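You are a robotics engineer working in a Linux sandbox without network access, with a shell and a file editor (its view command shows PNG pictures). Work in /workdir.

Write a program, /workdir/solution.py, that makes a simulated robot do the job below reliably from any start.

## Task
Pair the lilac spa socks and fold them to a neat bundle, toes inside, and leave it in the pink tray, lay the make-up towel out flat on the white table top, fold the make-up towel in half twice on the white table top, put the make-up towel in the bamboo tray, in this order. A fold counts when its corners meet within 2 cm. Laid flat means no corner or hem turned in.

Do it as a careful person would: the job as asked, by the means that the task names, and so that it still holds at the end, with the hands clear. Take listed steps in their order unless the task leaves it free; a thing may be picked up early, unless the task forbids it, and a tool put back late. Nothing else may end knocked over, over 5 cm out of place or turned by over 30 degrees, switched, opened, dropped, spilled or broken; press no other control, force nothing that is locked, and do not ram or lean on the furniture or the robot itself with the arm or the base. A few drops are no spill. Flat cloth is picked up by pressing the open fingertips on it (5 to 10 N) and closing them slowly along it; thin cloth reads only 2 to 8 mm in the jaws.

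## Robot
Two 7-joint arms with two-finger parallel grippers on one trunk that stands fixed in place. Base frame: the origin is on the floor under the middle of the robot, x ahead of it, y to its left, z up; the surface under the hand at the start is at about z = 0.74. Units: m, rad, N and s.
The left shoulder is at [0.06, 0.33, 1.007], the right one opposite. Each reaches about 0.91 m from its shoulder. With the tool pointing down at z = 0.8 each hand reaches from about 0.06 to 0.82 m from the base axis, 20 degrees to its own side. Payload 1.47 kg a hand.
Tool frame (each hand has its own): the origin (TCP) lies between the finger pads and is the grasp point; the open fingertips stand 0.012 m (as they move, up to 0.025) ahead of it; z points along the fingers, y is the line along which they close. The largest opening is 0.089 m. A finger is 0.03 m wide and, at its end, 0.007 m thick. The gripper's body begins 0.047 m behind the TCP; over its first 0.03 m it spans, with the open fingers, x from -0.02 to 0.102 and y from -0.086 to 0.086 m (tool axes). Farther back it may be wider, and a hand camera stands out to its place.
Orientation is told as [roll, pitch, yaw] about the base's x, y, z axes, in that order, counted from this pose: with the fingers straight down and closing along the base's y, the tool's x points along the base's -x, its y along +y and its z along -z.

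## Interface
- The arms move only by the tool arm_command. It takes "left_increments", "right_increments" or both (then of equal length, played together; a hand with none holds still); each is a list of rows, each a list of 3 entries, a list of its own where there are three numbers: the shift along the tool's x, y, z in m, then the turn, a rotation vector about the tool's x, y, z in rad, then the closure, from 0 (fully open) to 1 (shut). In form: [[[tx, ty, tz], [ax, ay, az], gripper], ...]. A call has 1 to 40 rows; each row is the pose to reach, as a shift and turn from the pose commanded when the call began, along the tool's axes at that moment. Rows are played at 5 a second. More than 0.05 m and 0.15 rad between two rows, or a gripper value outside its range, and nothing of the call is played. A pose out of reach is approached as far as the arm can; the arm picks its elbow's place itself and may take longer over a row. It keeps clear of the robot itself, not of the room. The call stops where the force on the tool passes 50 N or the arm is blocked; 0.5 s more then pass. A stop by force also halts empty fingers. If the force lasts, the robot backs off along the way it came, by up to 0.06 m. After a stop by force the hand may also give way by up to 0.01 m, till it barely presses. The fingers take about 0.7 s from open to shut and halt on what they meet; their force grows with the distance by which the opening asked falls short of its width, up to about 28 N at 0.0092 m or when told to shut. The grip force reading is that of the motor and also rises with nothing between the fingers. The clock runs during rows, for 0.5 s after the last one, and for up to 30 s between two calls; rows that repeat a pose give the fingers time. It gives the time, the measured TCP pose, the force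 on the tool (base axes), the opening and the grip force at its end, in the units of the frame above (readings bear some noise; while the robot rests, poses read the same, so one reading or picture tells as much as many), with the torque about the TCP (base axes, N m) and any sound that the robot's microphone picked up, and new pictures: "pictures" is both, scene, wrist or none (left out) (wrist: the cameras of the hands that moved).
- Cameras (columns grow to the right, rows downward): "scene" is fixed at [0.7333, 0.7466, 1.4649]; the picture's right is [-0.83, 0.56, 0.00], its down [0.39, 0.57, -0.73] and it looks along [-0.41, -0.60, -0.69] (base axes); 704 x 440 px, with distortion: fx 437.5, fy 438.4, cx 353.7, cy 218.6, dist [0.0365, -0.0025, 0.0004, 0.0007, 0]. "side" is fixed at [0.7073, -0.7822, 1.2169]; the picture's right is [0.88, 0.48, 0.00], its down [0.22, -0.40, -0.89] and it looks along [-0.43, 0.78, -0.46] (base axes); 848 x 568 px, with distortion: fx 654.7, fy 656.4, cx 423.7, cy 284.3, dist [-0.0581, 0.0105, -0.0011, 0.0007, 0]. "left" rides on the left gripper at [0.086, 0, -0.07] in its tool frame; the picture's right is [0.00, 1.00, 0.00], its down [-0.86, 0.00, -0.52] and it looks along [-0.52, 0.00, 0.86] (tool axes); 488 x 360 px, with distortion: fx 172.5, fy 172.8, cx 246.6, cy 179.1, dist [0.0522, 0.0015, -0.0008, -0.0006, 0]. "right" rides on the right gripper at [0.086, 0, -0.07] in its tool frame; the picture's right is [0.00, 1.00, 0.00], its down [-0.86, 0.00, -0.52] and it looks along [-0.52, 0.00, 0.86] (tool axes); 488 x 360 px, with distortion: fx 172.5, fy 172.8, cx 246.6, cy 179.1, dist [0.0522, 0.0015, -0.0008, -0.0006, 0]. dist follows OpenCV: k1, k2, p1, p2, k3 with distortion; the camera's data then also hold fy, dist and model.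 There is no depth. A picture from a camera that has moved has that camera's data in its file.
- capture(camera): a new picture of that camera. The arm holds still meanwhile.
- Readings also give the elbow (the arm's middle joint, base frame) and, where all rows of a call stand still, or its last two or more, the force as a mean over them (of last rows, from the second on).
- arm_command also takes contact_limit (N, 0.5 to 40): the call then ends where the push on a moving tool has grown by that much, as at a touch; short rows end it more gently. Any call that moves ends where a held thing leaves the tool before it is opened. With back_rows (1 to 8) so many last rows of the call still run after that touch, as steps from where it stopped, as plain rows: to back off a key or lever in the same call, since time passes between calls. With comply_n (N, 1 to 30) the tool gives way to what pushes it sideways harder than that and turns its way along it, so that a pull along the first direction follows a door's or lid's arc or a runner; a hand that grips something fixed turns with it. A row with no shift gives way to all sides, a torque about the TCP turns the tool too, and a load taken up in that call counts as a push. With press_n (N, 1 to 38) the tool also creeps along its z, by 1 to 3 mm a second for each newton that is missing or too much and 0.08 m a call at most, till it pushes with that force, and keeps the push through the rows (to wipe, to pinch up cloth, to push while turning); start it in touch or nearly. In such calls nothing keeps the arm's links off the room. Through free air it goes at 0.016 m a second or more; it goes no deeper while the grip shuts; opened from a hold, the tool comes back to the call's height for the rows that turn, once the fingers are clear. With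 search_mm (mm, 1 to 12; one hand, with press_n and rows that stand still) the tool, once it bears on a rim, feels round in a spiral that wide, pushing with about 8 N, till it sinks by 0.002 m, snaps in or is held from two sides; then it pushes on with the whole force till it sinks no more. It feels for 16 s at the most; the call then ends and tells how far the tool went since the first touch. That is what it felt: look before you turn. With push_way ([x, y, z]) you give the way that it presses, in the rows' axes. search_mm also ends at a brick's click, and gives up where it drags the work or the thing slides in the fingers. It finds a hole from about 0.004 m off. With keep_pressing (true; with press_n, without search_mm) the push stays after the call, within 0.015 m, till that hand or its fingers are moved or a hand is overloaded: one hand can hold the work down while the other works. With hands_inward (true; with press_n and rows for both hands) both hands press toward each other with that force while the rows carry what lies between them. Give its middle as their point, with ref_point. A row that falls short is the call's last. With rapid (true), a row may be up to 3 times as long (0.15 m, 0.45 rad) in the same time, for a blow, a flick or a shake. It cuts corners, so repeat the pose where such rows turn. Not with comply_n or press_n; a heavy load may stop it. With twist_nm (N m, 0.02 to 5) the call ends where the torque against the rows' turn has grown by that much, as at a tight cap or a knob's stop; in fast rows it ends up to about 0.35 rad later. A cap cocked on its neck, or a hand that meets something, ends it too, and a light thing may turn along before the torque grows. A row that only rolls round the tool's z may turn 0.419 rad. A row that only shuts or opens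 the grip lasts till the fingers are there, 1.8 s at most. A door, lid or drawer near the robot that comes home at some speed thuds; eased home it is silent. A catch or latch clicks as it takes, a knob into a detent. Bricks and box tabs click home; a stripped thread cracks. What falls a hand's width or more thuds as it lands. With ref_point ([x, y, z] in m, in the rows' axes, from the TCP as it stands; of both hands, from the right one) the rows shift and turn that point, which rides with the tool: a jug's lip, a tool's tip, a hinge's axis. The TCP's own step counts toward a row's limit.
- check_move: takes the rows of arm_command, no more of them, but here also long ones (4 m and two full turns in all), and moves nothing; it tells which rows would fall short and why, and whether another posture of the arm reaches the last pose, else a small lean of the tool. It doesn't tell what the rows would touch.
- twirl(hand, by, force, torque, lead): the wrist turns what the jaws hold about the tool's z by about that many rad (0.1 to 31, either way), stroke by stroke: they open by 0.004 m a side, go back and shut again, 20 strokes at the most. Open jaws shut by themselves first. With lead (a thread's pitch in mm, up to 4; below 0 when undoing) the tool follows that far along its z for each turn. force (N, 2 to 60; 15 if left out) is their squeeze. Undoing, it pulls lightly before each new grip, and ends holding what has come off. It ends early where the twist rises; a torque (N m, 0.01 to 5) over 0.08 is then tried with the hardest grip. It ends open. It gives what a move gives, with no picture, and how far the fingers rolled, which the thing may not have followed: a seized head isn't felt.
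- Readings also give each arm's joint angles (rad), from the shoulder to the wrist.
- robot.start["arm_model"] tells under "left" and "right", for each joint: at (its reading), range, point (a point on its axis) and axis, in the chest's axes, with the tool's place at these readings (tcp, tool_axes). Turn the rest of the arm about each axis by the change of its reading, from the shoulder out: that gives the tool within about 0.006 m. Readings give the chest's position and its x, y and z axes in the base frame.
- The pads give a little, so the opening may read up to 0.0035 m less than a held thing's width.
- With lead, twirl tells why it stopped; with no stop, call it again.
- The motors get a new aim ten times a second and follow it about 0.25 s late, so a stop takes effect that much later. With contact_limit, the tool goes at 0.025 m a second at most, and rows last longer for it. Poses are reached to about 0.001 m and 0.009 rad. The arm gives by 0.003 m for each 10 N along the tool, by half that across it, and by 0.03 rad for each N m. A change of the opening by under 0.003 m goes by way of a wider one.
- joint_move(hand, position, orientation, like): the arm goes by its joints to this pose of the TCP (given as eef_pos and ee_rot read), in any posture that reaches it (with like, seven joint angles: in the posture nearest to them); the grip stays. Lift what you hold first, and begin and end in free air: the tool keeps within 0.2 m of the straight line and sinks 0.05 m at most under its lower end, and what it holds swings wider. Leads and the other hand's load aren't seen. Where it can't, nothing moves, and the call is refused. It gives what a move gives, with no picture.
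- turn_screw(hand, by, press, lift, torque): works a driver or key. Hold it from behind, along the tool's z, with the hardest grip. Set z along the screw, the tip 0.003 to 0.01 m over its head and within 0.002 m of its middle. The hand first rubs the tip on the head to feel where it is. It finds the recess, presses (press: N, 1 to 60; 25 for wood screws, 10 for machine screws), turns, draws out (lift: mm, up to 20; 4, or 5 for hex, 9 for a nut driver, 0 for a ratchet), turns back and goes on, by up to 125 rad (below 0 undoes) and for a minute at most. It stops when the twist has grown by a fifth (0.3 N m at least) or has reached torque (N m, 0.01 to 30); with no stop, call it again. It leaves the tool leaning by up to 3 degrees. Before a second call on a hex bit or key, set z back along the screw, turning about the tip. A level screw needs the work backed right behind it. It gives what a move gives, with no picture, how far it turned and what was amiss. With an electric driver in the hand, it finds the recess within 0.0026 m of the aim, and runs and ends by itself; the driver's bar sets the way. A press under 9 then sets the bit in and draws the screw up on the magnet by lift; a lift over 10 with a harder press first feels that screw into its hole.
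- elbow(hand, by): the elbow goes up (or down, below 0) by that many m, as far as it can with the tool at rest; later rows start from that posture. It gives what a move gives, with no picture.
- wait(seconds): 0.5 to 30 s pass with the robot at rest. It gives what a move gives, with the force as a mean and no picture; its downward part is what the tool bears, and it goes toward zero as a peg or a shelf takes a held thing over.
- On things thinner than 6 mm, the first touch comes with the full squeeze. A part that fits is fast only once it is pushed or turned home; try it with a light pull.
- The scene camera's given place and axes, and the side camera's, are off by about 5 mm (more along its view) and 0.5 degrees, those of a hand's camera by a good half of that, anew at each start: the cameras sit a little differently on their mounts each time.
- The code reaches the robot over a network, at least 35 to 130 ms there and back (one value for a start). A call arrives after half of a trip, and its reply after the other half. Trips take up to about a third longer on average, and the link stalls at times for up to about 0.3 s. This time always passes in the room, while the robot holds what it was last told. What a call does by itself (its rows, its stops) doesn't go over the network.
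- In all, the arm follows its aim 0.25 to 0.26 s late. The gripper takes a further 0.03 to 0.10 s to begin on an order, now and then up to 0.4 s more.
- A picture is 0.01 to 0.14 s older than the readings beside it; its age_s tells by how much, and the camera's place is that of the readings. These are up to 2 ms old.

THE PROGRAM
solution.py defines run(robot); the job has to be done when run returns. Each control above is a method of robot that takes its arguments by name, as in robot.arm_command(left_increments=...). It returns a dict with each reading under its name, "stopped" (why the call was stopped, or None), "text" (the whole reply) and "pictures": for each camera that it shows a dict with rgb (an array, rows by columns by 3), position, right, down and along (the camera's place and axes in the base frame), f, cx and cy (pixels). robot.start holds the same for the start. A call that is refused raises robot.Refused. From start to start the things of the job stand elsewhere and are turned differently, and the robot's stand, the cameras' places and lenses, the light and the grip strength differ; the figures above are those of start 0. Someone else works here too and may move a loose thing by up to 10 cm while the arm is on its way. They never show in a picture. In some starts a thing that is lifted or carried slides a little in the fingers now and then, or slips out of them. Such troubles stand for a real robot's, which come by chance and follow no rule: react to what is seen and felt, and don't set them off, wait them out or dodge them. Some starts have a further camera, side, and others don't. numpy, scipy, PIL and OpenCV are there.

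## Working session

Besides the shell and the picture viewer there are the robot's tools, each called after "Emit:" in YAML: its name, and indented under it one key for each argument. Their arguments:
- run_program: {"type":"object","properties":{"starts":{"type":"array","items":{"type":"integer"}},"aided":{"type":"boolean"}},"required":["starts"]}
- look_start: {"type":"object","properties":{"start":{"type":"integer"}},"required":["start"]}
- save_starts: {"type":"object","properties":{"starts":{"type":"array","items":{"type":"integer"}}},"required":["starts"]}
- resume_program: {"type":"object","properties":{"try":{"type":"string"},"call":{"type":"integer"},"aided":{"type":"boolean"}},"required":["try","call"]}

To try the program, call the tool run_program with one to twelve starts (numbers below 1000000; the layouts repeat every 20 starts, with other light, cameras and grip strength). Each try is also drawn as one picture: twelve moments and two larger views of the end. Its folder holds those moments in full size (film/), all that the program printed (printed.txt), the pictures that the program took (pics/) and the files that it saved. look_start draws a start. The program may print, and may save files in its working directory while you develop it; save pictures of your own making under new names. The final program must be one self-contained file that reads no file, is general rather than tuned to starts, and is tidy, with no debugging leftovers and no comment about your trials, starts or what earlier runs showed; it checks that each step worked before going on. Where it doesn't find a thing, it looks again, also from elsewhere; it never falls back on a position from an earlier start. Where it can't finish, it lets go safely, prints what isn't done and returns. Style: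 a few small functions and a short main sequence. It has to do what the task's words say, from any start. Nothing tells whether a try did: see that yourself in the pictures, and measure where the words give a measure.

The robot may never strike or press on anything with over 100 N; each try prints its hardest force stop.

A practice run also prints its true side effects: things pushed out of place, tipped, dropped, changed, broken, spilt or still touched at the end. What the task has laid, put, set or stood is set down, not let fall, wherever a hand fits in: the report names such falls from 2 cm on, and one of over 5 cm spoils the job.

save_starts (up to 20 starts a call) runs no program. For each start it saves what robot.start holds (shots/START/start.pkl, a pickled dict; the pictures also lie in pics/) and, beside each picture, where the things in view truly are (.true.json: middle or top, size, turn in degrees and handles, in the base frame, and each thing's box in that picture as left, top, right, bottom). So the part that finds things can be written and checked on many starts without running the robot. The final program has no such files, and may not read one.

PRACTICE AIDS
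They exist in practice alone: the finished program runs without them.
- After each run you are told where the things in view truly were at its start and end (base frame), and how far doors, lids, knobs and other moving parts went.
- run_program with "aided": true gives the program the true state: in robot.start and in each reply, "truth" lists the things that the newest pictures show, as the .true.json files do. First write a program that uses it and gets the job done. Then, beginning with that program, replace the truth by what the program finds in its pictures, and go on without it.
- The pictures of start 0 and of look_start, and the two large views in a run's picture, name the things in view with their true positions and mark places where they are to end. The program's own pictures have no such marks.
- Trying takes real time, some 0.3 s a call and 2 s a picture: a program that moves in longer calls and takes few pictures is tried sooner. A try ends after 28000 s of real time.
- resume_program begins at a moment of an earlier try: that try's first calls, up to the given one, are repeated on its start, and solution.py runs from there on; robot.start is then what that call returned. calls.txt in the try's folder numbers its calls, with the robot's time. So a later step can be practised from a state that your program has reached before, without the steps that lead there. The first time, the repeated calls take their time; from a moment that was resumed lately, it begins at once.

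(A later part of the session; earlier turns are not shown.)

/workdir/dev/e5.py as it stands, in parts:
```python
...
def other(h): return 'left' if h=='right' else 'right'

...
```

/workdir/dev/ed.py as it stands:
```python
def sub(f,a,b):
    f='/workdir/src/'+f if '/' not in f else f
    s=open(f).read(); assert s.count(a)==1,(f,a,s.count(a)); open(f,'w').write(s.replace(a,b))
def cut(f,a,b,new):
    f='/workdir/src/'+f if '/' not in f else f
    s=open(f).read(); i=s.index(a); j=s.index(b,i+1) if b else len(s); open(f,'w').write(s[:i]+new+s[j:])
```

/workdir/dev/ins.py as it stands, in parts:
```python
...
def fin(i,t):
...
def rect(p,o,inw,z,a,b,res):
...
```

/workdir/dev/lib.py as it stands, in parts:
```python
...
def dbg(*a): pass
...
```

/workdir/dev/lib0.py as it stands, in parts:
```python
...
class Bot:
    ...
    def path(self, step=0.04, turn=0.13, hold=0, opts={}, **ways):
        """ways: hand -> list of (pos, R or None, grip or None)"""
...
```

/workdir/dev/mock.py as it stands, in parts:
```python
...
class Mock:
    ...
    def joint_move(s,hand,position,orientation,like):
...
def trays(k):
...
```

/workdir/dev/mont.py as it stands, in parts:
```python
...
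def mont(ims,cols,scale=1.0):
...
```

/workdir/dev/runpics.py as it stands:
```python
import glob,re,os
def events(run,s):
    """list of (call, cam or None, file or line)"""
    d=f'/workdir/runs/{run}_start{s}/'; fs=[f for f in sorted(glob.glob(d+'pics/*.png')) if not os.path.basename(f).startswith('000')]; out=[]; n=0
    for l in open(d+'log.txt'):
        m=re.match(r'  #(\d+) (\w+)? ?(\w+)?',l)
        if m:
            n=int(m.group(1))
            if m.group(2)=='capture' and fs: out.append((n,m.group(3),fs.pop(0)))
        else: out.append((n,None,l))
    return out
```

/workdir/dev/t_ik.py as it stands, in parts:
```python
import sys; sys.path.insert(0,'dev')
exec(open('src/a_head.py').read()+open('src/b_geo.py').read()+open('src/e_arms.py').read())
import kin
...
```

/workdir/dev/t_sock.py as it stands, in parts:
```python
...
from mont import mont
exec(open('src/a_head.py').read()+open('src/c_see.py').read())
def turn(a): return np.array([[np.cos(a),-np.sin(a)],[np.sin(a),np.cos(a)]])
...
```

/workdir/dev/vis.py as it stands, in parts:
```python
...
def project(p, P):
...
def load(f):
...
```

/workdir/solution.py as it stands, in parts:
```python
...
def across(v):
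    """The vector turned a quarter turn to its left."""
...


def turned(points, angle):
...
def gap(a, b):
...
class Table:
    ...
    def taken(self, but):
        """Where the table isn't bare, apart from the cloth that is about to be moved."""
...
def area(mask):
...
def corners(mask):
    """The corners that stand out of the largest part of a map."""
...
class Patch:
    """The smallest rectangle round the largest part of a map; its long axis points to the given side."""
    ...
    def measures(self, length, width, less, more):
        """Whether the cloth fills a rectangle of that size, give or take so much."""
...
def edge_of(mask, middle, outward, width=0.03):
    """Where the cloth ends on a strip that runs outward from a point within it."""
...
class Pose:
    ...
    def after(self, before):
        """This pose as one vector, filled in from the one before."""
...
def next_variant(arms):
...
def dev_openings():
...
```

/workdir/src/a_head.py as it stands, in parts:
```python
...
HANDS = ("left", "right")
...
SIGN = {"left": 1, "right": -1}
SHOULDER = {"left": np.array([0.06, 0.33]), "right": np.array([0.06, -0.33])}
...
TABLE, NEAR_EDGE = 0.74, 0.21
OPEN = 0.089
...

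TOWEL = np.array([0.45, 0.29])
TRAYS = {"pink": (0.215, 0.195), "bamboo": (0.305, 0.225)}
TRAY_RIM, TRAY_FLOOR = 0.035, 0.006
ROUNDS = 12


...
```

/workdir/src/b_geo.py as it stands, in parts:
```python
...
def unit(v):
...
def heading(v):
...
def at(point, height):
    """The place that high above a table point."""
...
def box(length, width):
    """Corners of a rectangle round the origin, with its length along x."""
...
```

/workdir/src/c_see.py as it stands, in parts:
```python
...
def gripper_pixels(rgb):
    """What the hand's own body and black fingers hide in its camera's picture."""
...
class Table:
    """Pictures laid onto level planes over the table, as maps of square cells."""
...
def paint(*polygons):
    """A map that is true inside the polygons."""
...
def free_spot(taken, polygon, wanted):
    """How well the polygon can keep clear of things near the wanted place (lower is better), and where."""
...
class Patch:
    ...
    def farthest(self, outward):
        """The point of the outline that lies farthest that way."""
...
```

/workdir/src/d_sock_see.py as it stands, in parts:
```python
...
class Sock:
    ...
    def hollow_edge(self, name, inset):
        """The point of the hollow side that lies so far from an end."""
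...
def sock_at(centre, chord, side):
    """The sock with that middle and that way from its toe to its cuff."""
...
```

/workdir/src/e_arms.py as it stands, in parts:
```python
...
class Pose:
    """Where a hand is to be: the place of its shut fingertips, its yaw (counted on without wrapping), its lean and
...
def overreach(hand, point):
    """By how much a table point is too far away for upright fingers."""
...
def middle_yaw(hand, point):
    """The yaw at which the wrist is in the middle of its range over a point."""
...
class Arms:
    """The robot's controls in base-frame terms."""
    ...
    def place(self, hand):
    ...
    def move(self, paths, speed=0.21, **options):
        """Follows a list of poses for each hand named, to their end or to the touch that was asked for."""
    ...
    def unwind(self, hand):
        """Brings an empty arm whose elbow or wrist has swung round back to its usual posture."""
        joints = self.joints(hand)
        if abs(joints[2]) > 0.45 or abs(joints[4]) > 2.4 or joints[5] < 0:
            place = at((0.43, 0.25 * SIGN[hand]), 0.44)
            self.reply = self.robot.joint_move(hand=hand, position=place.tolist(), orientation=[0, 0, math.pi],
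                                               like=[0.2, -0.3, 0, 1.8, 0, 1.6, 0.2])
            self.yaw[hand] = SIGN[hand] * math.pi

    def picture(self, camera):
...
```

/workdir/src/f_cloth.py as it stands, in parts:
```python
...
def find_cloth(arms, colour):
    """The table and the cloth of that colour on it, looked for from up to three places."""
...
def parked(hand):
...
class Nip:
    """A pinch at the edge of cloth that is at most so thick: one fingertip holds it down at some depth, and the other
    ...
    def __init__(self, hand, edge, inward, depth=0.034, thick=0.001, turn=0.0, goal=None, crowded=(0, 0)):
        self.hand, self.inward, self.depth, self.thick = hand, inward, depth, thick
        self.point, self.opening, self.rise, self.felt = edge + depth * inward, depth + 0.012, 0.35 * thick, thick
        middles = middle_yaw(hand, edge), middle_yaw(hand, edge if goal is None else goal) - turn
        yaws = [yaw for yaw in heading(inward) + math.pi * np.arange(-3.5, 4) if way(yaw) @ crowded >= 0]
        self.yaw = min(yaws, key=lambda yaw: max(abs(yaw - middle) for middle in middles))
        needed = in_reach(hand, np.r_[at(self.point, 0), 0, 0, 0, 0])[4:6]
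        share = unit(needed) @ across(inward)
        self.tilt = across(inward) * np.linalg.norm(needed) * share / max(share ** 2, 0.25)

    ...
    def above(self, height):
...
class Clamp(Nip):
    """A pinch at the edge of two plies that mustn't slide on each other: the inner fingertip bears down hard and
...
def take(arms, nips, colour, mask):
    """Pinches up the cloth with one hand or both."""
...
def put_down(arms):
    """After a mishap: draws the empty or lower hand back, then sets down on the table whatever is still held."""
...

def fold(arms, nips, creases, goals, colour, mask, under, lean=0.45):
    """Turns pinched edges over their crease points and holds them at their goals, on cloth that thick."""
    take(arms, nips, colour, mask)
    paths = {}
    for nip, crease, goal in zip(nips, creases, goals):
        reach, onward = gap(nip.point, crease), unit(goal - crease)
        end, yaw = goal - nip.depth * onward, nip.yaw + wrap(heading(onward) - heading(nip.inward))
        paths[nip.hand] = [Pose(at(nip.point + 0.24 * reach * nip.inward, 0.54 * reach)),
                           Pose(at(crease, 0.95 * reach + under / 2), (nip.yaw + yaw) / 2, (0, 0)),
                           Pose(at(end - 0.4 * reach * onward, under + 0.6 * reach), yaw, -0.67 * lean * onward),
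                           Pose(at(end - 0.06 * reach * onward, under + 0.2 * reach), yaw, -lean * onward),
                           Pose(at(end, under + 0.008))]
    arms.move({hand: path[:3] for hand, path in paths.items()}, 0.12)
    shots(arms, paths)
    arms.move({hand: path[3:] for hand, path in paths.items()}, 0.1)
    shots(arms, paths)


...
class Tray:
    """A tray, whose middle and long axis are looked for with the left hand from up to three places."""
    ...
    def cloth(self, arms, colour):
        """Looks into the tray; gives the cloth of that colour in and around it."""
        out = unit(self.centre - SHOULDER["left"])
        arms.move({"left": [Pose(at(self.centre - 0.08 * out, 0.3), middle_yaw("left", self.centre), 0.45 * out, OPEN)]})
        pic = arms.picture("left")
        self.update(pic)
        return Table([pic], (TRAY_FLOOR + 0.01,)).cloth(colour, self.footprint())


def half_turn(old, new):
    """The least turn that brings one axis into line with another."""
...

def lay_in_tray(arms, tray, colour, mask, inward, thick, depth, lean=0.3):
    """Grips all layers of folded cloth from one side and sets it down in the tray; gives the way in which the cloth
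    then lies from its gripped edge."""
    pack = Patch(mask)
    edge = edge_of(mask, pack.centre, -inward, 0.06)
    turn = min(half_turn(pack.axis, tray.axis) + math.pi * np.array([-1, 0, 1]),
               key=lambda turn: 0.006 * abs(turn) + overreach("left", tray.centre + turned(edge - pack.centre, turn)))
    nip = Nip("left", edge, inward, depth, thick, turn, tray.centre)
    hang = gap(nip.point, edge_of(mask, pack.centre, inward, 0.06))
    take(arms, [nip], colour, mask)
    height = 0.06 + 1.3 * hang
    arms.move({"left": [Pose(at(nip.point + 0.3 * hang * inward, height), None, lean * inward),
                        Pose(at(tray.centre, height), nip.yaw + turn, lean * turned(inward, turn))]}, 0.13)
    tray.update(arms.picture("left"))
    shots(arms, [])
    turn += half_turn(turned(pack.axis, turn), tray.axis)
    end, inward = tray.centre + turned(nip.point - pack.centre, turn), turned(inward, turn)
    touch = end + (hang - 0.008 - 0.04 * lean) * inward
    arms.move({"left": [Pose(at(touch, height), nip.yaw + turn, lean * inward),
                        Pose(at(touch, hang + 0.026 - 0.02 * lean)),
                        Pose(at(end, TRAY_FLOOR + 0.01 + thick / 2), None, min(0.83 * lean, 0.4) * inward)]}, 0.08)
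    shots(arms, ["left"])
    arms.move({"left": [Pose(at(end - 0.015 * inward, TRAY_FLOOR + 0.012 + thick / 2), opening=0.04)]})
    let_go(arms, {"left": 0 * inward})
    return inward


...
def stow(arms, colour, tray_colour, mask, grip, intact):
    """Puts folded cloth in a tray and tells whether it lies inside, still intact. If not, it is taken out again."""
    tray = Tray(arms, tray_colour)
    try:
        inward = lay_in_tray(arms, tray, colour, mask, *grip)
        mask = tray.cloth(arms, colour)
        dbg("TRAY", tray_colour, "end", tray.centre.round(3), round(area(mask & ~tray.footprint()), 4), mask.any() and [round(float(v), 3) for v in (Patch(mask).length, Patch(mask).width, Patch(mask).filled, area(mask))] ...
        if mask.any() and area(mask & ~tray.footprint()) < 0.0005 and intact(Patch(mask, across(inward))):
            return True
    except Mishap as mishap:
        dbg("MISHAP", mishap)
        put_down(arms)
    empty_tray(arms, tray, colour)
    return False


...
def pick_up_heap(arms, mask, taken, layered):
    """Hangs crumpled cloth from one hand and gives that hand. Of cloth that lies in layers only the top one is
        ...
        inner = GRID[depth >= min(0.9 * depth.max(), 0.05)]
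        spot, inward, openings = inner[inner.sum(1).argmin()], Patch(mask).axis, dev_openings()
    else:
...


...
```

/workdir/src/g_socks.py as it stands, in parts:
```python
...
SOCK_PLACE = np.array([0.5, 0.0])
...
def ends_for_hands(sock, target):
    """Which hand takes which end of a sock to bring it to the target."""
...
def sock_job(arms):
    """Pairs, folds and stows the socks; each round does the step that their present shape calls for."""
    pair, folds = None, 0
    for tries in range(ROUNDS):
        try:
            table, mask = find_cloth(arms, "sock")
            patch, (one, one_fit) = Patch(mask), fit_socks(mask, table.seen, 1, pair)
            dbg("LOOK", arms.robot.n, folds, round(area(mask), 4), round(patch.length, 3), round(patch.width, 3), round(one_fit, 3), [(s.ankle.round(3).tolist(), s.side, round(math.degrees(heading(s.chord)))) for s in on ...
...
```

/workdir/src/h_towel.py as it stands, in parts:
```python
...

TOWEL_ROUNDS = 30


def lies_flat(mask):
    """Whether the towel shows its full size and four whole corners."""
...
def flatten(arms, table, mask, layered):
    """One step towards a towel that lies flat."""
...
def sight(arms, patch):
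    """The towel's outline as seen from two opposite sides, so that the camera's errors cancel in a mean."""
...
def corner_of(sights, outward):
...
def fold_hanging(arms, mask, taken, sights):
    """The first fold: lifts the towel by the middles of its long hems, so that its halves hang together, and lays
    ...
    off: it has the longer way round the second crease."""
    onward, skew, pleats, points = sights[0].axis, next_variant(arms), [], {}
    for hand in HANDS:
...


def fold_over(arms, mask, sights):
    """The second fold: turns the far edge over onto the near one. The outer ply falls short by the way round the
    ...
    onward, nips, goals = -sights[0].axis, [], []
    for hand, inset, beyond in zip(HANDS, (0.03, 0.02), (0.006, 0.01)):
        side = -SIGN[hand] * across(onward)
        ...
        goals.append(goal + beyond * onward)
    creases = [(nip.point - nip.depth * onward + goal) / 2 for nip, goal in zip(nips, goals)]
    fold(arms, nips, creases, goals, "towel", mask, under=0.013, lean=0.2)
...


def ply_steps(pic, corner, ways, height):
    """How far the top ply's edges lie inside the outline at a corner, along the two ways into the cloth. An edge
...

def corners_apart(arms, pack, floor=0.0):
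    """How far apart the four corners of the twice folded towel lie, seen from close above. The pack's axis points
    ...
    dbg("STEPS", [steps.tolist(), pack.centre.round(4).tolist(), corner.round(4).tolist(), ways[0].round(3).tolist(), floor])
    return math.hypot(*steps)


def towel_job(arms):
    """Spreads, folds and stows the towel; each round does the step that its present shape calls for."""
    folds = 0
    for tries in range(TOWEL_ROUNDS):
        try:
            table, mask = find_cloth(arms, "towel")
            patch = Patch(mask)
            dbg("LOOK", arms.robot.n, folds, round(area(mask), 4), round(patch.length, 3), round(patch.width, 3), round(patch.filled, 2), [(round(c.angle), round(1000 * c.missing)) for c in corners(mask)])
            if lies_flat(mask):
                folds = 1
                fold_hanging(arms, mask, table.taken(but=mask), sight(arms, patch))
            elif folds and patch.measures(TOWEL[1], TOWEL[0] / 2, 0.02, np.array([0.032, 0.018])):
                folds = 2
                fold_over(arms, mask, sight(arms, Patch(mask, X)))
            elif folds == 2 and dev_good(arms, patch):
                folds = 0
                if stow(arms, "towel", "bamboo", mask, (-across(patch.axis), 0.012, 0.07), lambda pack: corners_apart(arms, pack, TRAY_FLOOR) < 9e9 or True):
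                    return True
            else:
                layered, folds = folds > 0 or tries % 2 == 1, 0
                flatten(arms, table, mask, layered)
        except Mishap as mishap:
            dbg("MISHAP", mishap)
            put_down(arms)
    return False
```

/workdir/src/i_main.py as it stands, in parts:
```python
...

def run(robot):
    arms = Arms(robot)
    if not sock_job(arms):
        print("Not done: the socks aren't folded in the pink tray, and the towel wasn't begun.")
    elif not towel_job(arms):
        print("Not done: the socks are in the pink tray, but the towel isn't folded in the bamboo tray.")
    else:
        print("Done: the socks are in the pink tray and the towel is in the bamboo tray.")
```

```bash
cd /workdir; head -5 runs/021_start200/calls.txt | cut -c1-300; cat > /tmp/e.py <<'EOF'
exec(open('/workdir/dev/ed.py').read())
sub('a_head.py','ROUNDS = 12\n','SOCK_ROUNDS, TOWEL_ROUNDS, TIME_LIMIT = 16, 60, 1750\n')
sub('g_socks.py','range(ROUNDS)','range(SOCK_ROUNDS)')
sub('g_socks.py','''        try:
            table, mask = find_cloth(arms, "sock")''','''        with recovering(arms):
            table, mask = find_cloth(arms, "sock")''')
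sub('g_socks.py','''        except Mishap as mishap:
            dbg("MISHAP", mishap)
            put_down(arms)
''','')
sub('e_arms.py','''            self.reply = self.robot.joint_move(hand=hand, position=place.tolist(), orientation=[0, 0, math.pi],
                                               like=[0.2, -0.3, 0, 1.8, 0, 1.6, 0.2])
            self.yaw[hand] = SIGN[hand] * math.pi
''','''            with contextlib.suppress(self.robot.Refused):
                self.reply = self.robot.joint_move(hand=hand, position=place.tolist(), orientation=[0, 0, math.pi],
                                                   like=[0.2, -0.3, 0, 1.8, 0, 1.6, 0.2])
                self.yaw[hand] = SIGN[hand] * math.pi
''')
sub('f_cloth.py','''def fold(arms, nips''','''@contextlib.contextmanager
def recovering(arms):
    """Sets the cloth down if a step goes wrong, is refused or meets an outline that it can't read."""
    try:
        yield
    except (Mishap, arms.robot.Refused, ValueError) as trouble:
        print(f"A step is given up at {arms.reply['time']:.0f} s: {trouble}")
        put_down(arms)


def fold(arms, nips''')
sub('f_cloth.py','self.hand, self.inward, self.depth, self.thick = hand, inward, depth, thick','self.hand, self.inward, self.depth, self.thick, self.turn = hand, inward, depth, thick, turn')
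cut('f_cloth.py','def lay_in_tray','    height = 0.06 + 1.3','''def pack_nip(tray, mask, inward, thick, depth):
    """A pinch that grips all layers of folded cloth from one side, with the turn that lines it up with the tray."""
    pack = Patch(mask)
    edge = edge_of(mask, pack.centre, -inward, 0.06)
    turn = min(half_turn(pack.axis, tray.axis) + math.pi * np.array([-1, 0, 1]),
               key=lambda turn: 0.006 * abs(turn) + overreach("left", tray.centre + turned(edge - pack.centre, turn)))
    return Nip("left", edge, inward, depth, thick, turn, tray.centre)


def lay_in_tray(arms, tray, mask, nip, lean=0.3):
    """Sets pinched folded cloth down in the tray; gives the way in which it then lies from its gripped edge."""
    pack, inward, thick, turn = Patch(mask), nip.inward, nip.thick, nip.turn
    hang = gap(nip.point, edge_of(mask, pack.centre, inward, 0.06))
''')
cut('f_cloth.py','    tray = Tray(arms, tray_colour)','        mask = tray.cloth(arms, colour)\n        dbg("TRAY"','''    tray = Tray(arms, tray_colour)
    nip = pack_nip(tray, mask, *grip)
    take(arms, [nip], colour, mask)
    with recovering(arms):
        inward = lay_in_tray(arms, tray, mask, nip)
''')
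sub('f_cloth.py','''    except Mishap as mishap:
        dbg("MISHAP", mishap)
        put_down(arms)
    empty_tray''','''    print(f"The {colour} doesn't lie neatly in the {tray_colour} tray, so it is done again.")
    empty_tray''')
sub('f_cloth.py','dev_openings()','(0.036, 0.05)')
sub('h_towel.py','TOWEL_ROUNDS = 30\n\n\n','')
sub('h_towel.py','next_variant(arms)','0.35')
cut('h_towel.py','    for hand, inset, beyond in zip','    creases = ','''    for hand, inset, beyond in zip(HANDS, (0.03, 0.024), (0.006, 0.01)):
        side = -SIGN[hand] * across(onward)
        start, goal = (corner_of(sights, side + out) + 0.002 * out - inset * side for out in (-onward, onward))
        jutting = max(gap(start, goal) - TOWEL[1] - 0.01, 0)
        dbg("SIDE", hand, round(gap(start, goal), 4))
        nips.append(Clamp(hand, start, onward, 0.026 + 0.7 * jutting, 0.007, crowded=-side))
        goals.append(goal + (beyond - 0.4 * jutting) * onward)
''')
sub('h_towel.py','''def fold_over(arms''','''def halved(arms, mask):
    """The towel's outlines if it lies folded in half with its corners together, else None."""
    patch, size = Patch(mask, X), (TOWEL[1], TOWEL[0] / 2)
    if not patch.measures(*size, 0.02, np.array([0.032, 0.022])):
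        return None
    sights = sight(arms, patch)
    return sights if any(half.measures(*size, 0.02, np.array([0.022, 0.015])) for half in sights) else None


def fold_over(arms''')
sub('h_towel.py','''    return math.hypot(*steps)''','''    print(f"The towel's corners lie {1000 * math.hypot(*steps):.0f} mm apart at {arms.reply['time']:.0f} s.")
    return math.hypot(*steps)''')
cut('h_towel.py','def towel_job',None,'''def towel_job(arms):
    """Spreads, folds and stows the towel; each round does the step that its present shape calls for. A fold whose
    corners don't meet is opened out and made anew."""
    folds, layered = 0, True
    for _ in range(TOWEL_ROUNDS):
        if arms.reply["time"] > TIME_LIMIT:
            break
        with recovering(arms):
            table, mask = find_cloth(arms, "towel")
            patch = Patch(mask)
            dbg("LOOK", arms.robot.n, folds, round(area(mask), 4), round(patch.length, 3), round(patch.width, 3), round(patch.filled, 2), [(round(c.angle), round(1000 * c.missing)) for c in corners(mask)])
            if lies_flat(mask):
                folds = 1
                fold_hanging(arms, mask, table.taken(but=mask), sight(arms, patch))
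            elif folds and (sights := halved(arms, mask)):
                folds = 2
                fold_over(arms, mask, sights)
            elif folds == 2 and corners_apart(arms, patch) < CORNERS_MEET - 0.003:
                if stow(arms, "towel", "bamboo", mask, (-across(patch.axis), 0.012, 0.07),
                        lambda pack: corners_apart(arms, pack, TRAY_FLOOR) < CORNERS_MEET):
                    return True
                folds, layered = 0, False
            else:
                folds, layered = 0, folds > 0 or not layered
                flatten(arms, table, mask, layered)
    return False


''')
sub('a_head.py','TOWEL = np.array([0.45, 0.29])\n','TOWEL = np.array([0.45, 0.29])\nCORNERS_MEET = 0.02\n')
cut('i_main.py','def run',None,'''def run(robot):
    arms = Arms(robot)
    if not sock_job(arms):
        print("Not done: the socks aren't folded in the pink tray, and the towel wasn't begun.")
    elif not towel_job(arms):
        print("Not done: the socks are in the pink tray, but the towel isn't folded in the bamboo tray.")
    else:
        print("Done: the socks are in the pink tray and the towel is in the bamboo tray.")
    with recovering(arms):
        arms.move({hand: [parked(hand)] for hand in HANDS})
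''')
EOF
python /tmp/e.py
cat > dev/final.py <<'EOF'
import glob,re
parts=[]
for f in sorted(glob.glob('/workdir/src/*.py')):
    lines=[l for l in open(f).read().split('\n') if not re.match(r'\s*(dbg|shots)\(',l)]
    parts.append('\n'.join(lines).strip('\n'))
open('/workdir/solution.py','w').write('\n\n\n'.join(parts)+'\n')
EOF
python dev/final.py; python -m pyflakes solution.py; awk 'length>120{print FILENAME": "FNR": "$0}' solution.py; grep -nE "dbg|shots|dev_|START" solution.py; wc solution.py; cat dev/lib.py
```

```text
1 4.8 s arm_command
2 6.4 s arm_command
3 7.2 s arm_command
4 7.3 s capture
5 7.4 s capture
solution.py: 816:         arms.move({"left": [Pose(at(self.centre - 0.08 * out, 0.3), middle_yaw("left", self.centre), 0.45 * out, OPEN)]})
solution.py: 1059:             cost, spot = free_spot(taken | paint(other.shape), shape + 0.12 * np.outer(shape @ chord, chord), SOCK_PLACE)
solution.py: 1061:             cost += sum(overreach(hand, target.hollow_edge(name, 0.015)) for hand, name in ends_for_hands(target, other))
solution.py: 1242:     arms.move({pleat.hand: [Pose(at(points[pleat.hand], hang + 0.06), pleat.yaw - skew, (0, 0))] for pleat in pleats}, 0.13)
 1345  8289 66421 solution.py
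import sys,pickle,json,time,glob,os; sys.path.insert(0,'/workdir/dev')
from mont import mont
from vis import load, top
exec(''.join(open(f).read() for f in sorted(glob.glob('/workdir/src/*.py'))))
START=0
def dbg(*a): pass
def shots(*a): pass
def warp(pic,h=0.004):
    return cv2.remap(pic['rgb'][...,::-1].copy(), *project(pic, np.dstack([GRID, np.full(GRID.shape[:2], TABLE + h)])), cv2.INTER_CUBIC)
def draw(i,poly,c=(0,255,0)):
    cv2.polylines(i,[np.round(cells(poly)[:,::-1]*16).astype('i4')],True,c,1,cv2.LINE_AA,4)
python3.13: No module named pyflakes
```

```bash
cd /workdir; cat > /tmp/e.py <<'EOF'
exec(open('/workdir/dev/ed.py').read())
sub('f_cloth.py','''        out = unit(self.centre - SHOULDER["left"])
        arms.move({"left": [Pose(at(self.centre - 0.08 * out, 0.3), middle_yaw("left", self.centre), 0.45 * out, OPEN)]})''','''        out, yaw = unit(self.centre - SHOULDER["left"]), middle_yaw("left", self.centre)
        arms.move({"left": [Pose(at(self.centre - 0.08 * out, 0.3), yaw, 0.45 * out, OPEN)]})''')
sub('g_socks.py','''            cost, spot = free_spot(taken | paint(other.shape), shape + 0.12 * np.outer(shape @ chord, chord), SOCK_PLACE)
            target = sock_at(spot, chord, side)
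            cost += sum(overreach(hand, target.hollow_edge(name, 0.015)) for hand, name in ends_for_hands(target, other))''','''            shape += 0.12 * np.outer(shape @ chord, chord)
            cost, spot = free_spot(taken | paint(other.shape), shape, SOCK_PLACE)
            target = sock_at(spot, chord, side)
            cost += sum(overreach(hand, target.hollow_edge(end, 0.015)) for hand, end in ends_for_hands(target, other))''')
sub('h_towel.py','''(0, 0))] for pleat in pleats}, 0.13)''','''(0, 0))]
               for pleat in pleats}, 0.13)''')
sub('h_towel.py','''                folds = 2
                fold_over(arms, mask, sights)
''','''                fold_over(arms, mask, sights)
                folds = 2
''')
EOF
python /tmp/e.py; cat dev/v2.py; cat dev/ins.py
```

```text
# v2.py run cols starts : verifier views (rectified) + diag
import sys; sys.path.insert(0,'/workdir/dev')
from ins import rect, fin
from vis import *; from mont import mont; from runpics import *
run=sys.argv[1]; ims=[]
for s in sys.argv[3:]:
    for n,c,l in events(run,s):
        if c=='left': last=l
        elif c: pass
        elif l.startswith('FOLD'): fold=l[5:].strip()
        elif l.startswith('STEPS'):
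            st,centre,pt,inw,fl=eval(l[6:]); r=0.0004
            i=fin(rect(load(last),np.array(pt),np.array(inw),0.755+fl,(-0.025,0.063),(-0.02,0.084),r)[:220,:260],f"{s}#{n} {fold} {1000*st[0]:.0f},{1000*st[1]:.0f}{' T' if fl else ''}")
            for t in range(0,220,25): cv2.line(i,(0,t),(5,t),(0,0,255),1)
            ims.append(i)
        elif l.startswith('DIAG'):
            pt,inw=map(np.array,eval(l[5:])); p=load(last)
            u,v=project(p,np.array([*(pt+0.015*inw),0.75])); ims.append(fin(cv2.resize(cv2.getRectSubPix(np.ascontiguousarray(p['rgb'][...,::-1]),(104,88),(float(u),float(v)-10)),None,fx=2.5,fy=2.5,interpolation=cv2.INTER_CUBIC),f'{s}#{n} diag'))
cv2.imwrite('/workdir/dev/a.png',mont(ims,int(sys.argv[2])))
# ins.py run cols which(fresh|stow|all) view(0 top,1 diag,2 low) starts...
import sys; sys.path.insert(0,'/workdir/dev')
from vis import *; from mont import mont; from runpics import *
def items(run,starts):
    for s in starts:
        L=[]; prev='fresh'; fold=''
        for n,c,l in events(run,s):
            if c=='left': L.append(l)
            elif c: side=l
            elif l.startswith('FOLD'): prev='fresh'; fold=l[5:].strip().replace('0.0','').replace(' ','')
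            elif l.startswith('SIDE'): prev=l.split()[1]
            elif l.startswith('INSPECT'):
                centre,pt,inw,low=eval(l[8:]); yield dict(s=s,n=n,prev=prev,fold=fold,centre=np.array(centre),pt=np.array(pt),inw=np.array(inw),low=low,pics=L[-3:] if low else L[-2:],side=side)
def fin(i,t):
    i=(255*(i/255.)**0.65).astype('u1'); i=cv2.addWeighted(i,2,cv2.GaussianBlur(i,(0,0),3),-1,0); cv2.putText(i,t,(5,15),0,0.5,(255,0,0),1); return i
def rect(p,o,inw,z,a,b,res):
    A,B=np.meshgrid(np.arange(*a,res),np.arange(*b,res),indexing='ij'); P=o+A[...,None]*inw+B[...,None]*np.array([-inw[1],inw[0]])
    u,v=project(p,np.dstack([P,np.full(A.shape,z)])); return cv2.remap(p['rgb'][...,::-1].copy(),u.astype('f4'),v.astype('f4'),cv2.INTER_CUBIC)
if __name__=='__main__':
    ims=[]; view=int(sys.argv[4])
    for d in items(sys.argv[1],sys.argv[5:]):
        if sys.argv[3]!='all' and (d['prev']=='fresh')!=(sys.argv[3]=='fresh') or view>=len(d['pics']): continue
        p=load(d['pics'][view]); t=f"{d['s']} #{d['n']} {d['fold'] if d['prev']=='fresh' else d['prev']}{'' if d['low'] else ' T'}"
        if view==0:
            i=rect(p,d['pt'],d['inw'],0.75+0.006*(not d['low']),(-0.04,0.19),(-0.035,0.265),0.001)[:230,:300]; cv2.line(i,(10,22),(30,22),(0,0,255),2)
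        else:
            u,v=project(p,np.array([*(d['pt']+0.02*d['inw']),0.75])); i=cv2.resize(cv2.getRectSubPix(np.ascontiguousarray(p['rgb'][...,::-1]),(150,105),(float(u),float(v)-15)),None,fx=2,fy=2,interpolation=cv2.INTER_CUBIC)
        ims.append(fin(i,t))
    print(len(ims)); cv2.imwrite('/workdir/dev/a.png',mont(ims,int(sys.argv[2])))
```

```bash
cd /workdir; cat > dev/v4.py <<'EOF'
import sys; sys.path.insert(0,'/workdir/dev')
from ins import rect, fin
from vis import *; from mont import mont; from runpics import *
run=sys.argv[1]; ims=[]
for s in sys.argv[3:]:
    for n,c,l in events(run,s):
        if c=='left': last=l
        elif c: pass
        elif l.startswith('STEPS'):
            st,centre,pt,inw,fl=eval(l[6:]); r=0.0006
            i=fin(rect(load(last),np.array(pt),np.array(inw),0.755+fl,(-0.03,0.075),(-0.02,0.262),r)[:170,:460],f"{s}#{n} {1000*st[0]:.0f},{1000*st[1]:.0f}{' T' if fl else ''}")
            for t in range(0,170,33): cv2.line(i,(0,t),(5,t),(0,0,255),1)
            ims.append(i)
cv2.imwrite('/workdir/dev/a.png',mont(ims,int(sys.argv[2])))
EOF
python dev/v4.py 021 3 200 201 203 204 205 207 208 210 211 213 216 218
```

```text
(no output)
```

View /workdir/dev/a.png

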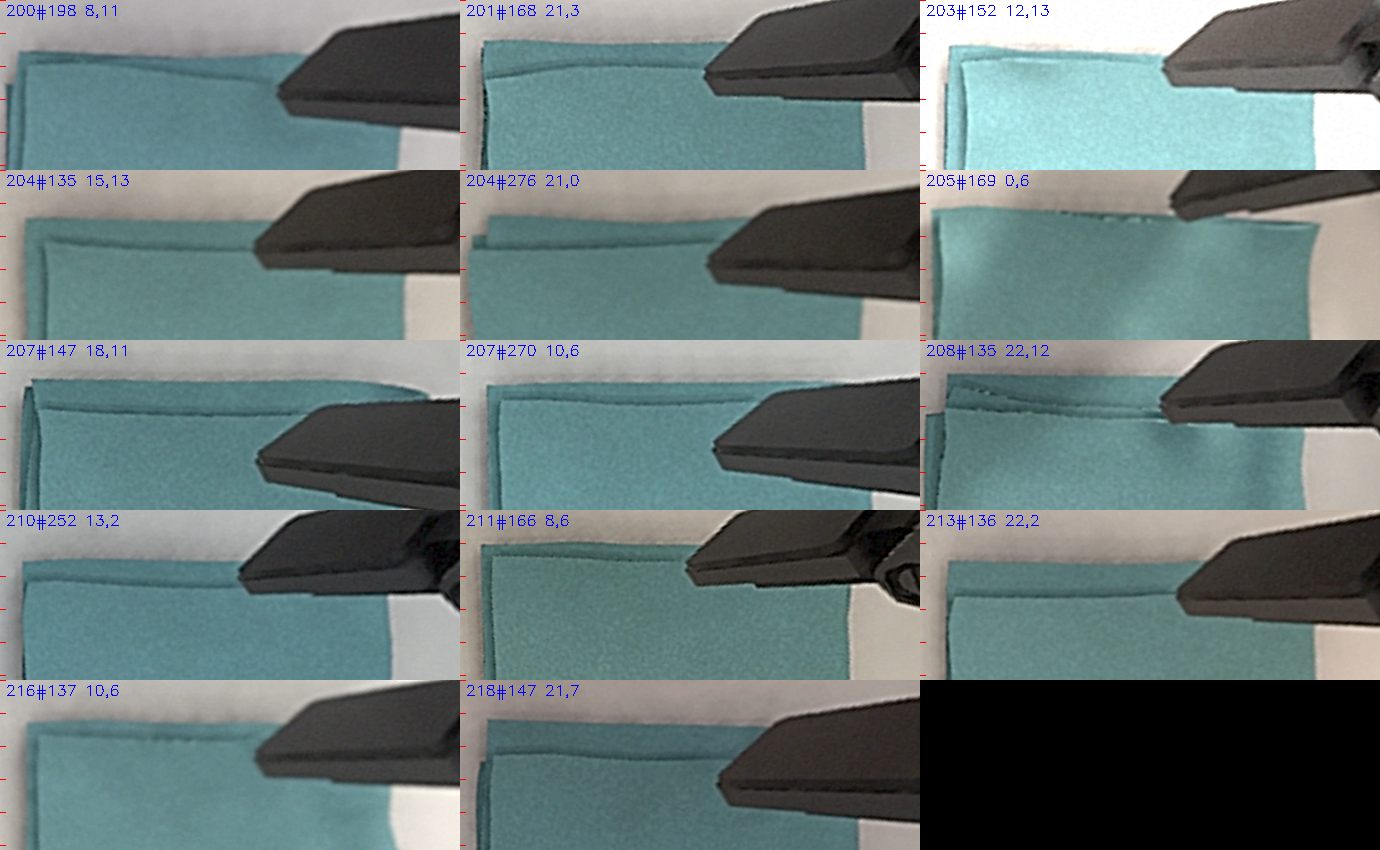

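```bash
cd /workdir; cat > dev/v4.py <<'EOF'
exec(open('/workdir/dev/lib.py').read())
from ins import rect, fin
from runpics import events
run=sys.argv[1]; ims=[]
for s in sys.argv[3:]:
    L=[]
    for n,c,l in events(run,s):
        if c=='left': L.append(l)
        elif c: pass
        elif l.startswith('STEPS'):
            st,centre,pt,inw,fl=eval(l[6:]); r=0.0006
            p=load(L[-2]); pack=Patch(Table([p]).cloth('towel')); ways=np.array([-across(pack.axis),-pack.axis])
            s2=ply_steps(p,pack.farthest(-ways.sum(0)),ways,0.015)
            i=fin(rect(p,np.array(pt),np.array(inw),0.755+fl,(-0.03,0.075),(-0.02,0.262),r)[:170,:460],f"{s}#{n} {1000*st[0]:.0f},{1000*st[1]:.0f} C {s2*1000}")
            for t in range(0,170,33): cv2.line(i,(0,t),(5,t),(0,0,255),1)
            ims.append(i)
cv2.imwrite('/workdir/dev/a.png',mont(ims,int(sys.argv[2])))
EOF
python dev/v4.py 021 3 200 201 203 204 205 207 208 210 211 213 216 218
```

```text
(no output)
```

View /workdir/dev/a.png

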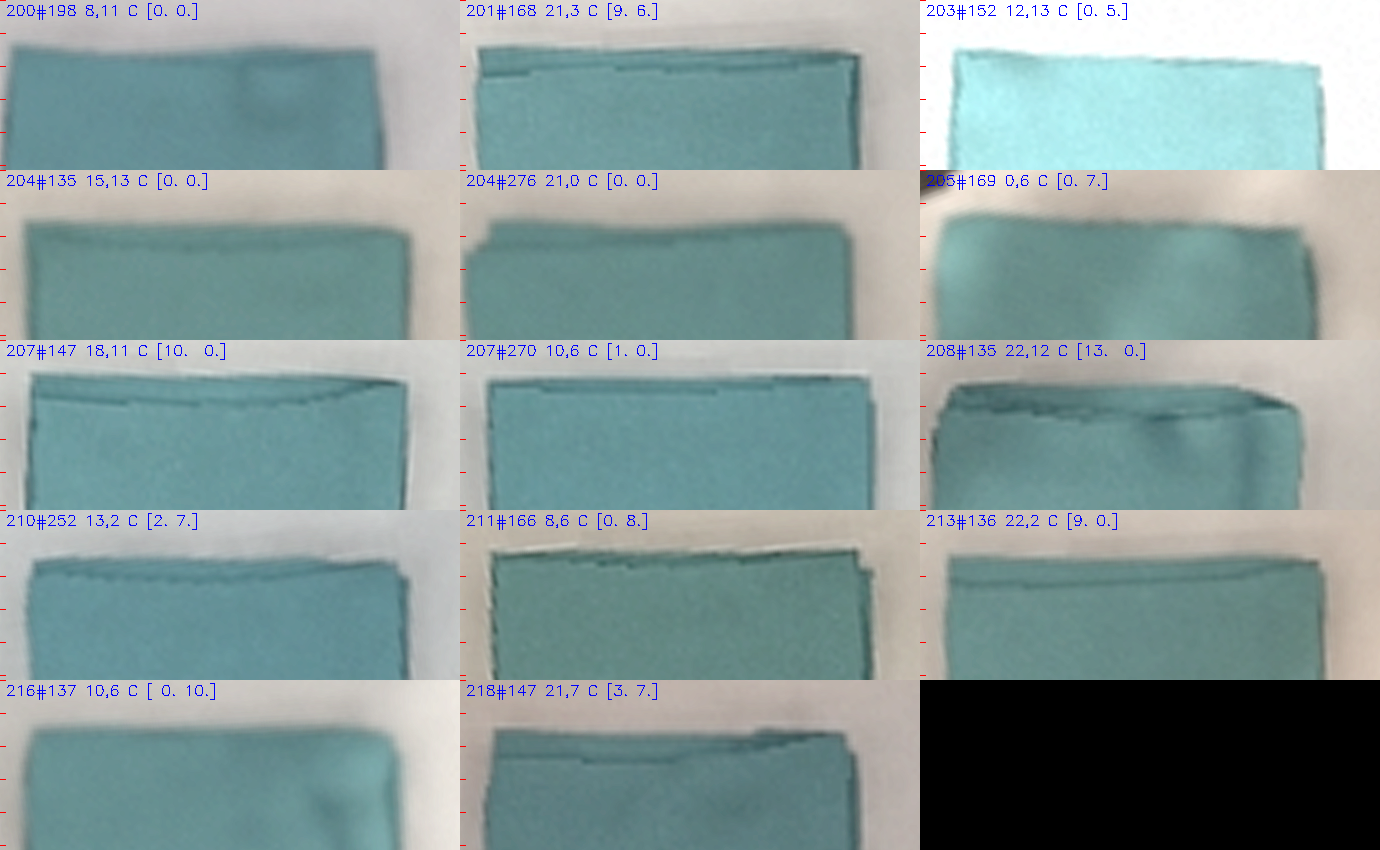

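```bash
cd /workdir; cat > /tmp/e.py <<'EOF'
exec(open('/workdir/dev/ed.py').read())
cut('h_towel.py','def corners_apart','def towel_job','''def corner_gap(arms, pack, ways, floor):
    """How far apart the plies end at the corner from which these ways lead into the pack, seen from close above."""
    corner = pack.farthest(-ways.sum(0))
    aim = corner - 0.012 * ways.sum(0)
    out = unit(aim - SHOULDER["left"])
    arms.move({"left": [Pose(at(aim - 0.054 * out, 0.12), middle_yaw("left", aim), 0.3 * out, OPEN), Pose()],
               "right": [parked("right"), Pose()]})
    return math.hypot(*ply_steps(arms.picture("left"), corner, ways, floor + 0.015))


def corners_meet(arms, pack, within, floor=0.0):
    """Whether the towel lies folded twice with the corners together at both ends of its open long side, which is to
    the left of the pack's axis."""
    if not pack.measures(*TOWEL / 2, 0.025, 0.025):
        return False
    apart = max(corner_gap(arms, pack, np.array([-across(pack.axis), end * pack.axis]), floor) for end in (1, -1))
    print(f"At {arms.reply['time']:.0f} s the towel's corners lie {1000 * apart:.0f} mm apart.")
    return apart < within


''')
sub('h_towel.py','corners_apart(arms, patch) < CORNERS_MEET - 0.003','corners_meet(arms, patch, CORNER_GAP - 0.003)')
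sub('h_towel.py','corners_apart(arms, pack, TRAY_FLOOR) < CORNERS_MEET','corners_meet(arms, pack, CORNER_GAP, TRAY_FLOOR)')
sub('a_head.py','CORNERS_MEET','CORNER_GAP')
sub('f_cloth.py','''A step is given up at {arms.reply['time']:.0f} s''','''At {arms.reply['time']:.0f} s a step is given up''')
EOF
python /tmp/e.py
cat > dev/t3.py <<'EOF'
exec(open('/workdir/dev/mock.py').read())
from runpics import events
for n,c,l in events('021','216'):
    if c=='left': last=l
    elif not c and l.startswith('STEPS'): break
hid=gripper_pixels(load(last)['rgb'])
def dbg(*a): pass
def ply_steps(pic,corner,ways,height):
    P=corner+np.moveaxis(np.mgrid[-0.005:0.075:0.002,-0.005:0.075:0.002],0,-1)@ways
    u,v=project(pic,np.dstack([P,np.full(P.shape[:2],TABLE+height)]))
    ok=(u>0)&(u<487)&(v>0)&(v<359)
    h=~ok|hid[np.clip(v,0,359).astype(int),np.clip(u,0,487).astype(int)]
    d=pic['position']-at(corner,height)
    print('    corner',corner.round(2),'hidden',round(h.mean(),2),'cam rel (in,along,z)',(ways@d[:2]).round(3),d[2].round(3))
    return np.zeros(2)
for k in range(20):
    m=Mock(k,True); m.polys=trays(k)+[('towel',np.array([0.42,-0.02])+turned(box(0.228,0.155),1.55))]; A=Arms(m)
    T,mask=find_cloth(A,'towel'); print('--',k)
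    real=lay_in_tray
    def lay_in_tray(arms,tray,*a,real=real):
        r=real(arms,tray,*a); m.polys=trays(k)+[('towel',tray.centre+turned(box(0.228,0.155),heading(tray.axis)))]; return r
    patch=Patch(mask)
    if k==0: corners_meet(A,patch,0.02)
    try: print(stow(A,'towel','bamboo',mask,(-across(patch.axis),0.012,0.07),lambda pack: corners_meet(A,pack,0.02,TRAY_FLOOR)))
    except Mishap as e: print('MISHAP',e)
    lay_in_tray=real
EOF
timeout 500 python dev/t3.py | grep -v "^At "
```

```text
-- 0
    corner [ 0.34 -0.13] hidden 0.0 cam rel (in,along,z) [-0.012 -0.012] 0.221
    corner [0.34 0.09] hidden 0.0 cam rel (in,along,z) [-0.012 -0.012] 0.221
    corner [0.48 0.24] hidden 0.0 cam rel (in,along,z) [-0.012 -0.012] 0.215
    corner [0.48 0.46] hidden 0.0 cam rel (in,along,z) [-0.012 -0.012] 0.215
True
-- 1
    corner [0.7  0.29] hidden 0.0 cam rel (in,along,z) [-0.012 -0.012] 0.215
    corner [0.68 0.5 ] hidden 0.0 cam rel (in,along,z) [-0.012 -0.012] 0.215
True
-- 2
    corner [0.8  0.43] hidden 0.0 cam rel (in,along,z) [-0.012 -0.012] 0.215
    corner [0.73 0.63] hidden 0.0 cam rel (in,along,z) [-0.012 -0.012] 0.215
True
-- 3
    corner [0.53 0.24] hidden 0.0 cam rel (in,along,z) [-0.012 -0.012] 0.215
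    corner [0.53 0.46] hidden 0.0 cam rel (in,along,z) [-0.012 -0.012] 0.215
True
-- 4
    corner [0.53 0.29] hidden 0.0 cam rel (in,along,z) [-0.012 -0.012] 0.215
    corner [0.53 0.51] hidden 0.0 cam rel (in,along,z) [-0.012 -0.012] 0.215
True
-- 5
    corner [0.49 0.19] hidden 0.0 cam rel (in,along,z) [-0.012 -0.012] 0.215
    corner [0.49 0.41] hidden 0.0 cam rel (in,along,z) [-0.012 -0.012] 0.215
True
-- 6
    corner [0.68 0.39] hidden 0.0 cam rel (in,along,z) [-0.012 -0.012] 0.215
    corner [0.75 0.6 ] hidden 0.0 cam rel (in,along,z) [-0.012 -0.012] 0.215
True
-- 7
    corner [0.79 0.27] hidden 0.0 cam rel (in,along,z) [-0.012 -0.012] 0.215
    corner [0.66 0.45] hidden 0.0 cam rel (in,along,z) [-0.012 -0.012] 0.215
True
-- 8
    corner [0.67 0.35] hidden 0.0 cam rel (in,along,z) [-0.012 -0.012] 0.215
    corner [0.67 0.57] hidden 0.0 cam rel (in,along,z) [-0.012 -0.012] 0.215
True
-- 9
    corner [0.48 0.29] hidden 0.0 cam rel (in,along,z) [-0.012 -0.012] 0.215
    corner [0.48 0.51] hidden 0.0 cam rel (in,along,z) [-0.012 -0.012] 0.215
True
-- 10
    corner [0.53 0.34] hidden 0.0 cam rel (in,along,z) [-0.012 -0.012] 0.215
    corner [0.53 0.56] hidden 0.0 cam rel (in,along,z) [-0.012 -0.012] 0.215
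True
-- 11
    corner [0.48 0.29] hidden 0.0 cam rel (in,along,z) [-0.012 -0.012] 0.215
    corner [0.48 0.51] hidden 0.0 cam rel (in,along,z) [-0.012 -0.012] 0.215
True
-- 12
    corner [0.53 0.3 ] hidden 0.0 cam rel (in,along,z) [-0.012 -0.012] 0.215
    corner [0.54 0.52] hidden 0.0 cam rel (in,along,z) [-0.012 -0.012] 0.215
True
-- 13
    corner [0.53 0.29] hidden 0.0 cam rel (in,along,z) [-0.012 -0.012] 0.215
    corner [0.53 0.51] hidden 0.0 cam rel (in,along,z) [-0.012 -0.012] 0.215
True
-- 14
    corner [0.64 0.52] hidden 0.0 cam rel (in,along,z) [-0.012 -0.012] 0.215
    corner [0.62 0.73] hidden 0.0 cam rel (in,along,z) [-0.012 -0.012] 0.215
True
-- 15
    corner [0.64 0.38] hidden 0.0 cam rel (in,along,z) [-0.012 -0.012] 0.215
    corner [0.72 0.59] hidden 0.0 cam rel (in,along,z) [-0.012 -0.012] 0.215
True
-- 16
    corner [0.49 0.25] hidden 0.0 cam rel (in,along,z) [-0.012 -0.012] 0.215
    corner [0.5  0.46] hidden 0.0 cam rel (in,along,z) [-0.012 -0.012] 0.215
True
-- 17
    corner [0.88 0.37] hidden 0.0 cam rel (in,along,z) [-0.012 -0.012] 0.215
    corner [0.67 0.44] hidden 0.0 cam rel (in,along,z) [-0.012 -0.012] 0.215
True
-- 18
    corner [0.5  0.27] hidden 0.0 cam rel (in,along,z) [-0.012 -0.012] 0.215
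    corner [0.5  0.49] hidden 0.0 cam rel (in,along,z) [-0.012 -0.012] 0.215
True
-- 19
    corner [0.69 0.5 ] hidden 0.0 cam rel (in,along,z) [-0.012 -0.012] 0.215
    corner [0.86 0.63] hidden 0.0 cam rel (in,along,z) [-0.016  0.002] 0.221
True
```

```bash
cd /workdir; cat >> dev/final.py <<'EOF'
import symtable,builtins,ast
src=open('/workdir/solution.py').read(); top=symtable.symtable(src,'s','exec')
defined={s.get_name() for s in top.get_symbols() if s.is_assigned() or s.is_imported() or s.is_namespace()}; used=set()
def walk(t):
    for s in t.get_symbols():
        if s.is_global() and s.is_referenced():
            used.add(s.get_name())
            if s.get_name() not in defined and not hasattr(builtins,s.get_name()): print('UNDEFINED',t.get_name(),s.get_name())
    for c in t.get_children(): walk(c)
walk(top); print('unused globals',defined-used)
for f in ast.walk(ast.parse(src)):
    if isinstance(f,ast.FunctionDef):
        names=[n for n in ast.walk(f) if isinstance(n,ast.Name)]
        un=({n.id for n in names if isinstance(n.ctx,ast.Store)}|{a.arg for a in f.args.args})-{n.id for n in names if isinstance(n.ctx,ast.Load)}-{'_','self'}
        if un: print('unused in',f.name,un)
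for i,l in enumerate(src.split('\n')):
    if len(l)>120: print('long',i+1)
print(len(src.split('\n')),'lines')
EOF
python dev/final.py; sed -n '/^def stow/,/^# ---/p;/^def sock_job/,/^# ---/p' solution.py; cat > dev/t4.py <<'EOF'
exec(open('/workdir/dev/mock.py').read())
exec(open('/workdir/solution.py').read())
k=3; m=Mock(k,False)
def setp(*p): m.polys=trays(k)+list(p)
setp(('towel',np.array([0.5,-0.1])+turned(box(0.45,0.29),1.55)))
def wrapf(name,after):
    real=globals()[name]
    def f(*a,**kw):
        r=real(*a,**kw); print(name,round(m.t)); after(*a); return r
    globals()[name]=f
wrapf('fold_hanging',lambda *a:setp(('towel',np.array([0.495,-0.03])+turned(box(0.23,0.305),1.55))))
wrapf('fold_over',lambda *a:setp(('towel',np.array([0.42,-0.03])+turned(box(0.23,0.155),1.55))))
wrapf('lay_in_tray',lambda arms,tray,*a:setp(('towel',tray.centre+turned(box(0.228,0.155),heading(tray.axis)))))
sock_job=lambda arms:True
run(m)
EOF
python dev/t4.py; cp solution.py old/final_B.py
```

```text
unused globals {'run'}
1352 lines
def stow(arms, colour, tray_colour, mask, grip, intact):
    """Puts folded cloth in a tray and tells whether it lies inside, still intact. If not, it is taken out again."""
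    tray = Tray(arms, tray_colour)
    nip = pack_nip(tray, mask, *grip)
    take(arms, [nip], colour, mask)
    with recovering(arms):
        inward = lay_in_tray(arms, tray, mask, nip)
        mask = tray.cloth(arms, colour)
        if mask.any() and area(mask & ~tray.footprint()) < 0.0005 and intact(Patch(mask, across(inward))):
            return True
    print(f"The {colour} doesn't lie neatly in the {tray_colour} tray, so it is done again.")
    empty_tray(arms, tray, colour)
    return False


# ---------------------------------------------------------------- finding the ends of crumpled cloth in the air
def sock_job(arms):
    """Pairs, folds and stows the socks; each round does the step that their present shape calls for."""
    pair, folds = None, 0
    for tries in range(SOCK_ROUNDS):
        with recovering(arms):
            table, mask = find_cloth(arms, "sock")
            patch, (one, one_fit) = Patch(mask), fit_socks(mask, table.seen, 1, pair)
            if one_fit > 0.8:
                pair, folds = one[0], 1
                fold_end(arms, mask, pair.foot, 0.44 * pair.side, under=0.01)
            elif folds >= 1 and area(mask) < 0.95 * SOCK_AREA and 0.2 < patch.length < 0.33:
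                folds = 2
                fold_end(arms, mask, pair.leg, -0.54 * pair.side, under=0.02)
            elif folds == 2 and area(mask) < 0.7 * SOCK_AREA and patch.length <= 0.2:
                inward = across(patch.axis) * -np.sign(across(patch.axis) @ pair.hollow)
                if stow(arms, "sock", "pink", mask, (inward, 0.022, 0.068), lambda bundle: bundle.length < 0.22):
                    return True
            else:
                folds = 0
                two, two_fit = fit_socks(mask, table.seen, 2, pair)
                if two_fit > 0.7 and min(sock.flatness(mask) for sock in two) > 0.65:
                    pair = bring_together(arms, table, mask, two, fussy=tries < 4)
                else:
                    pair = untangle(arms, table, mask, Y * (-1) ** tries)
    return False


# ---------------------------------------------------------------- the towel
fold_hanging 40
fold_over 72
At 0 s the towel's corners lie 0 mm apart.
lay_in_tray 106
At 0 s the towel's corners lie 0 mm apart.
Done: the socks are in the pink tray and the towel is in the bamboo tray.
```

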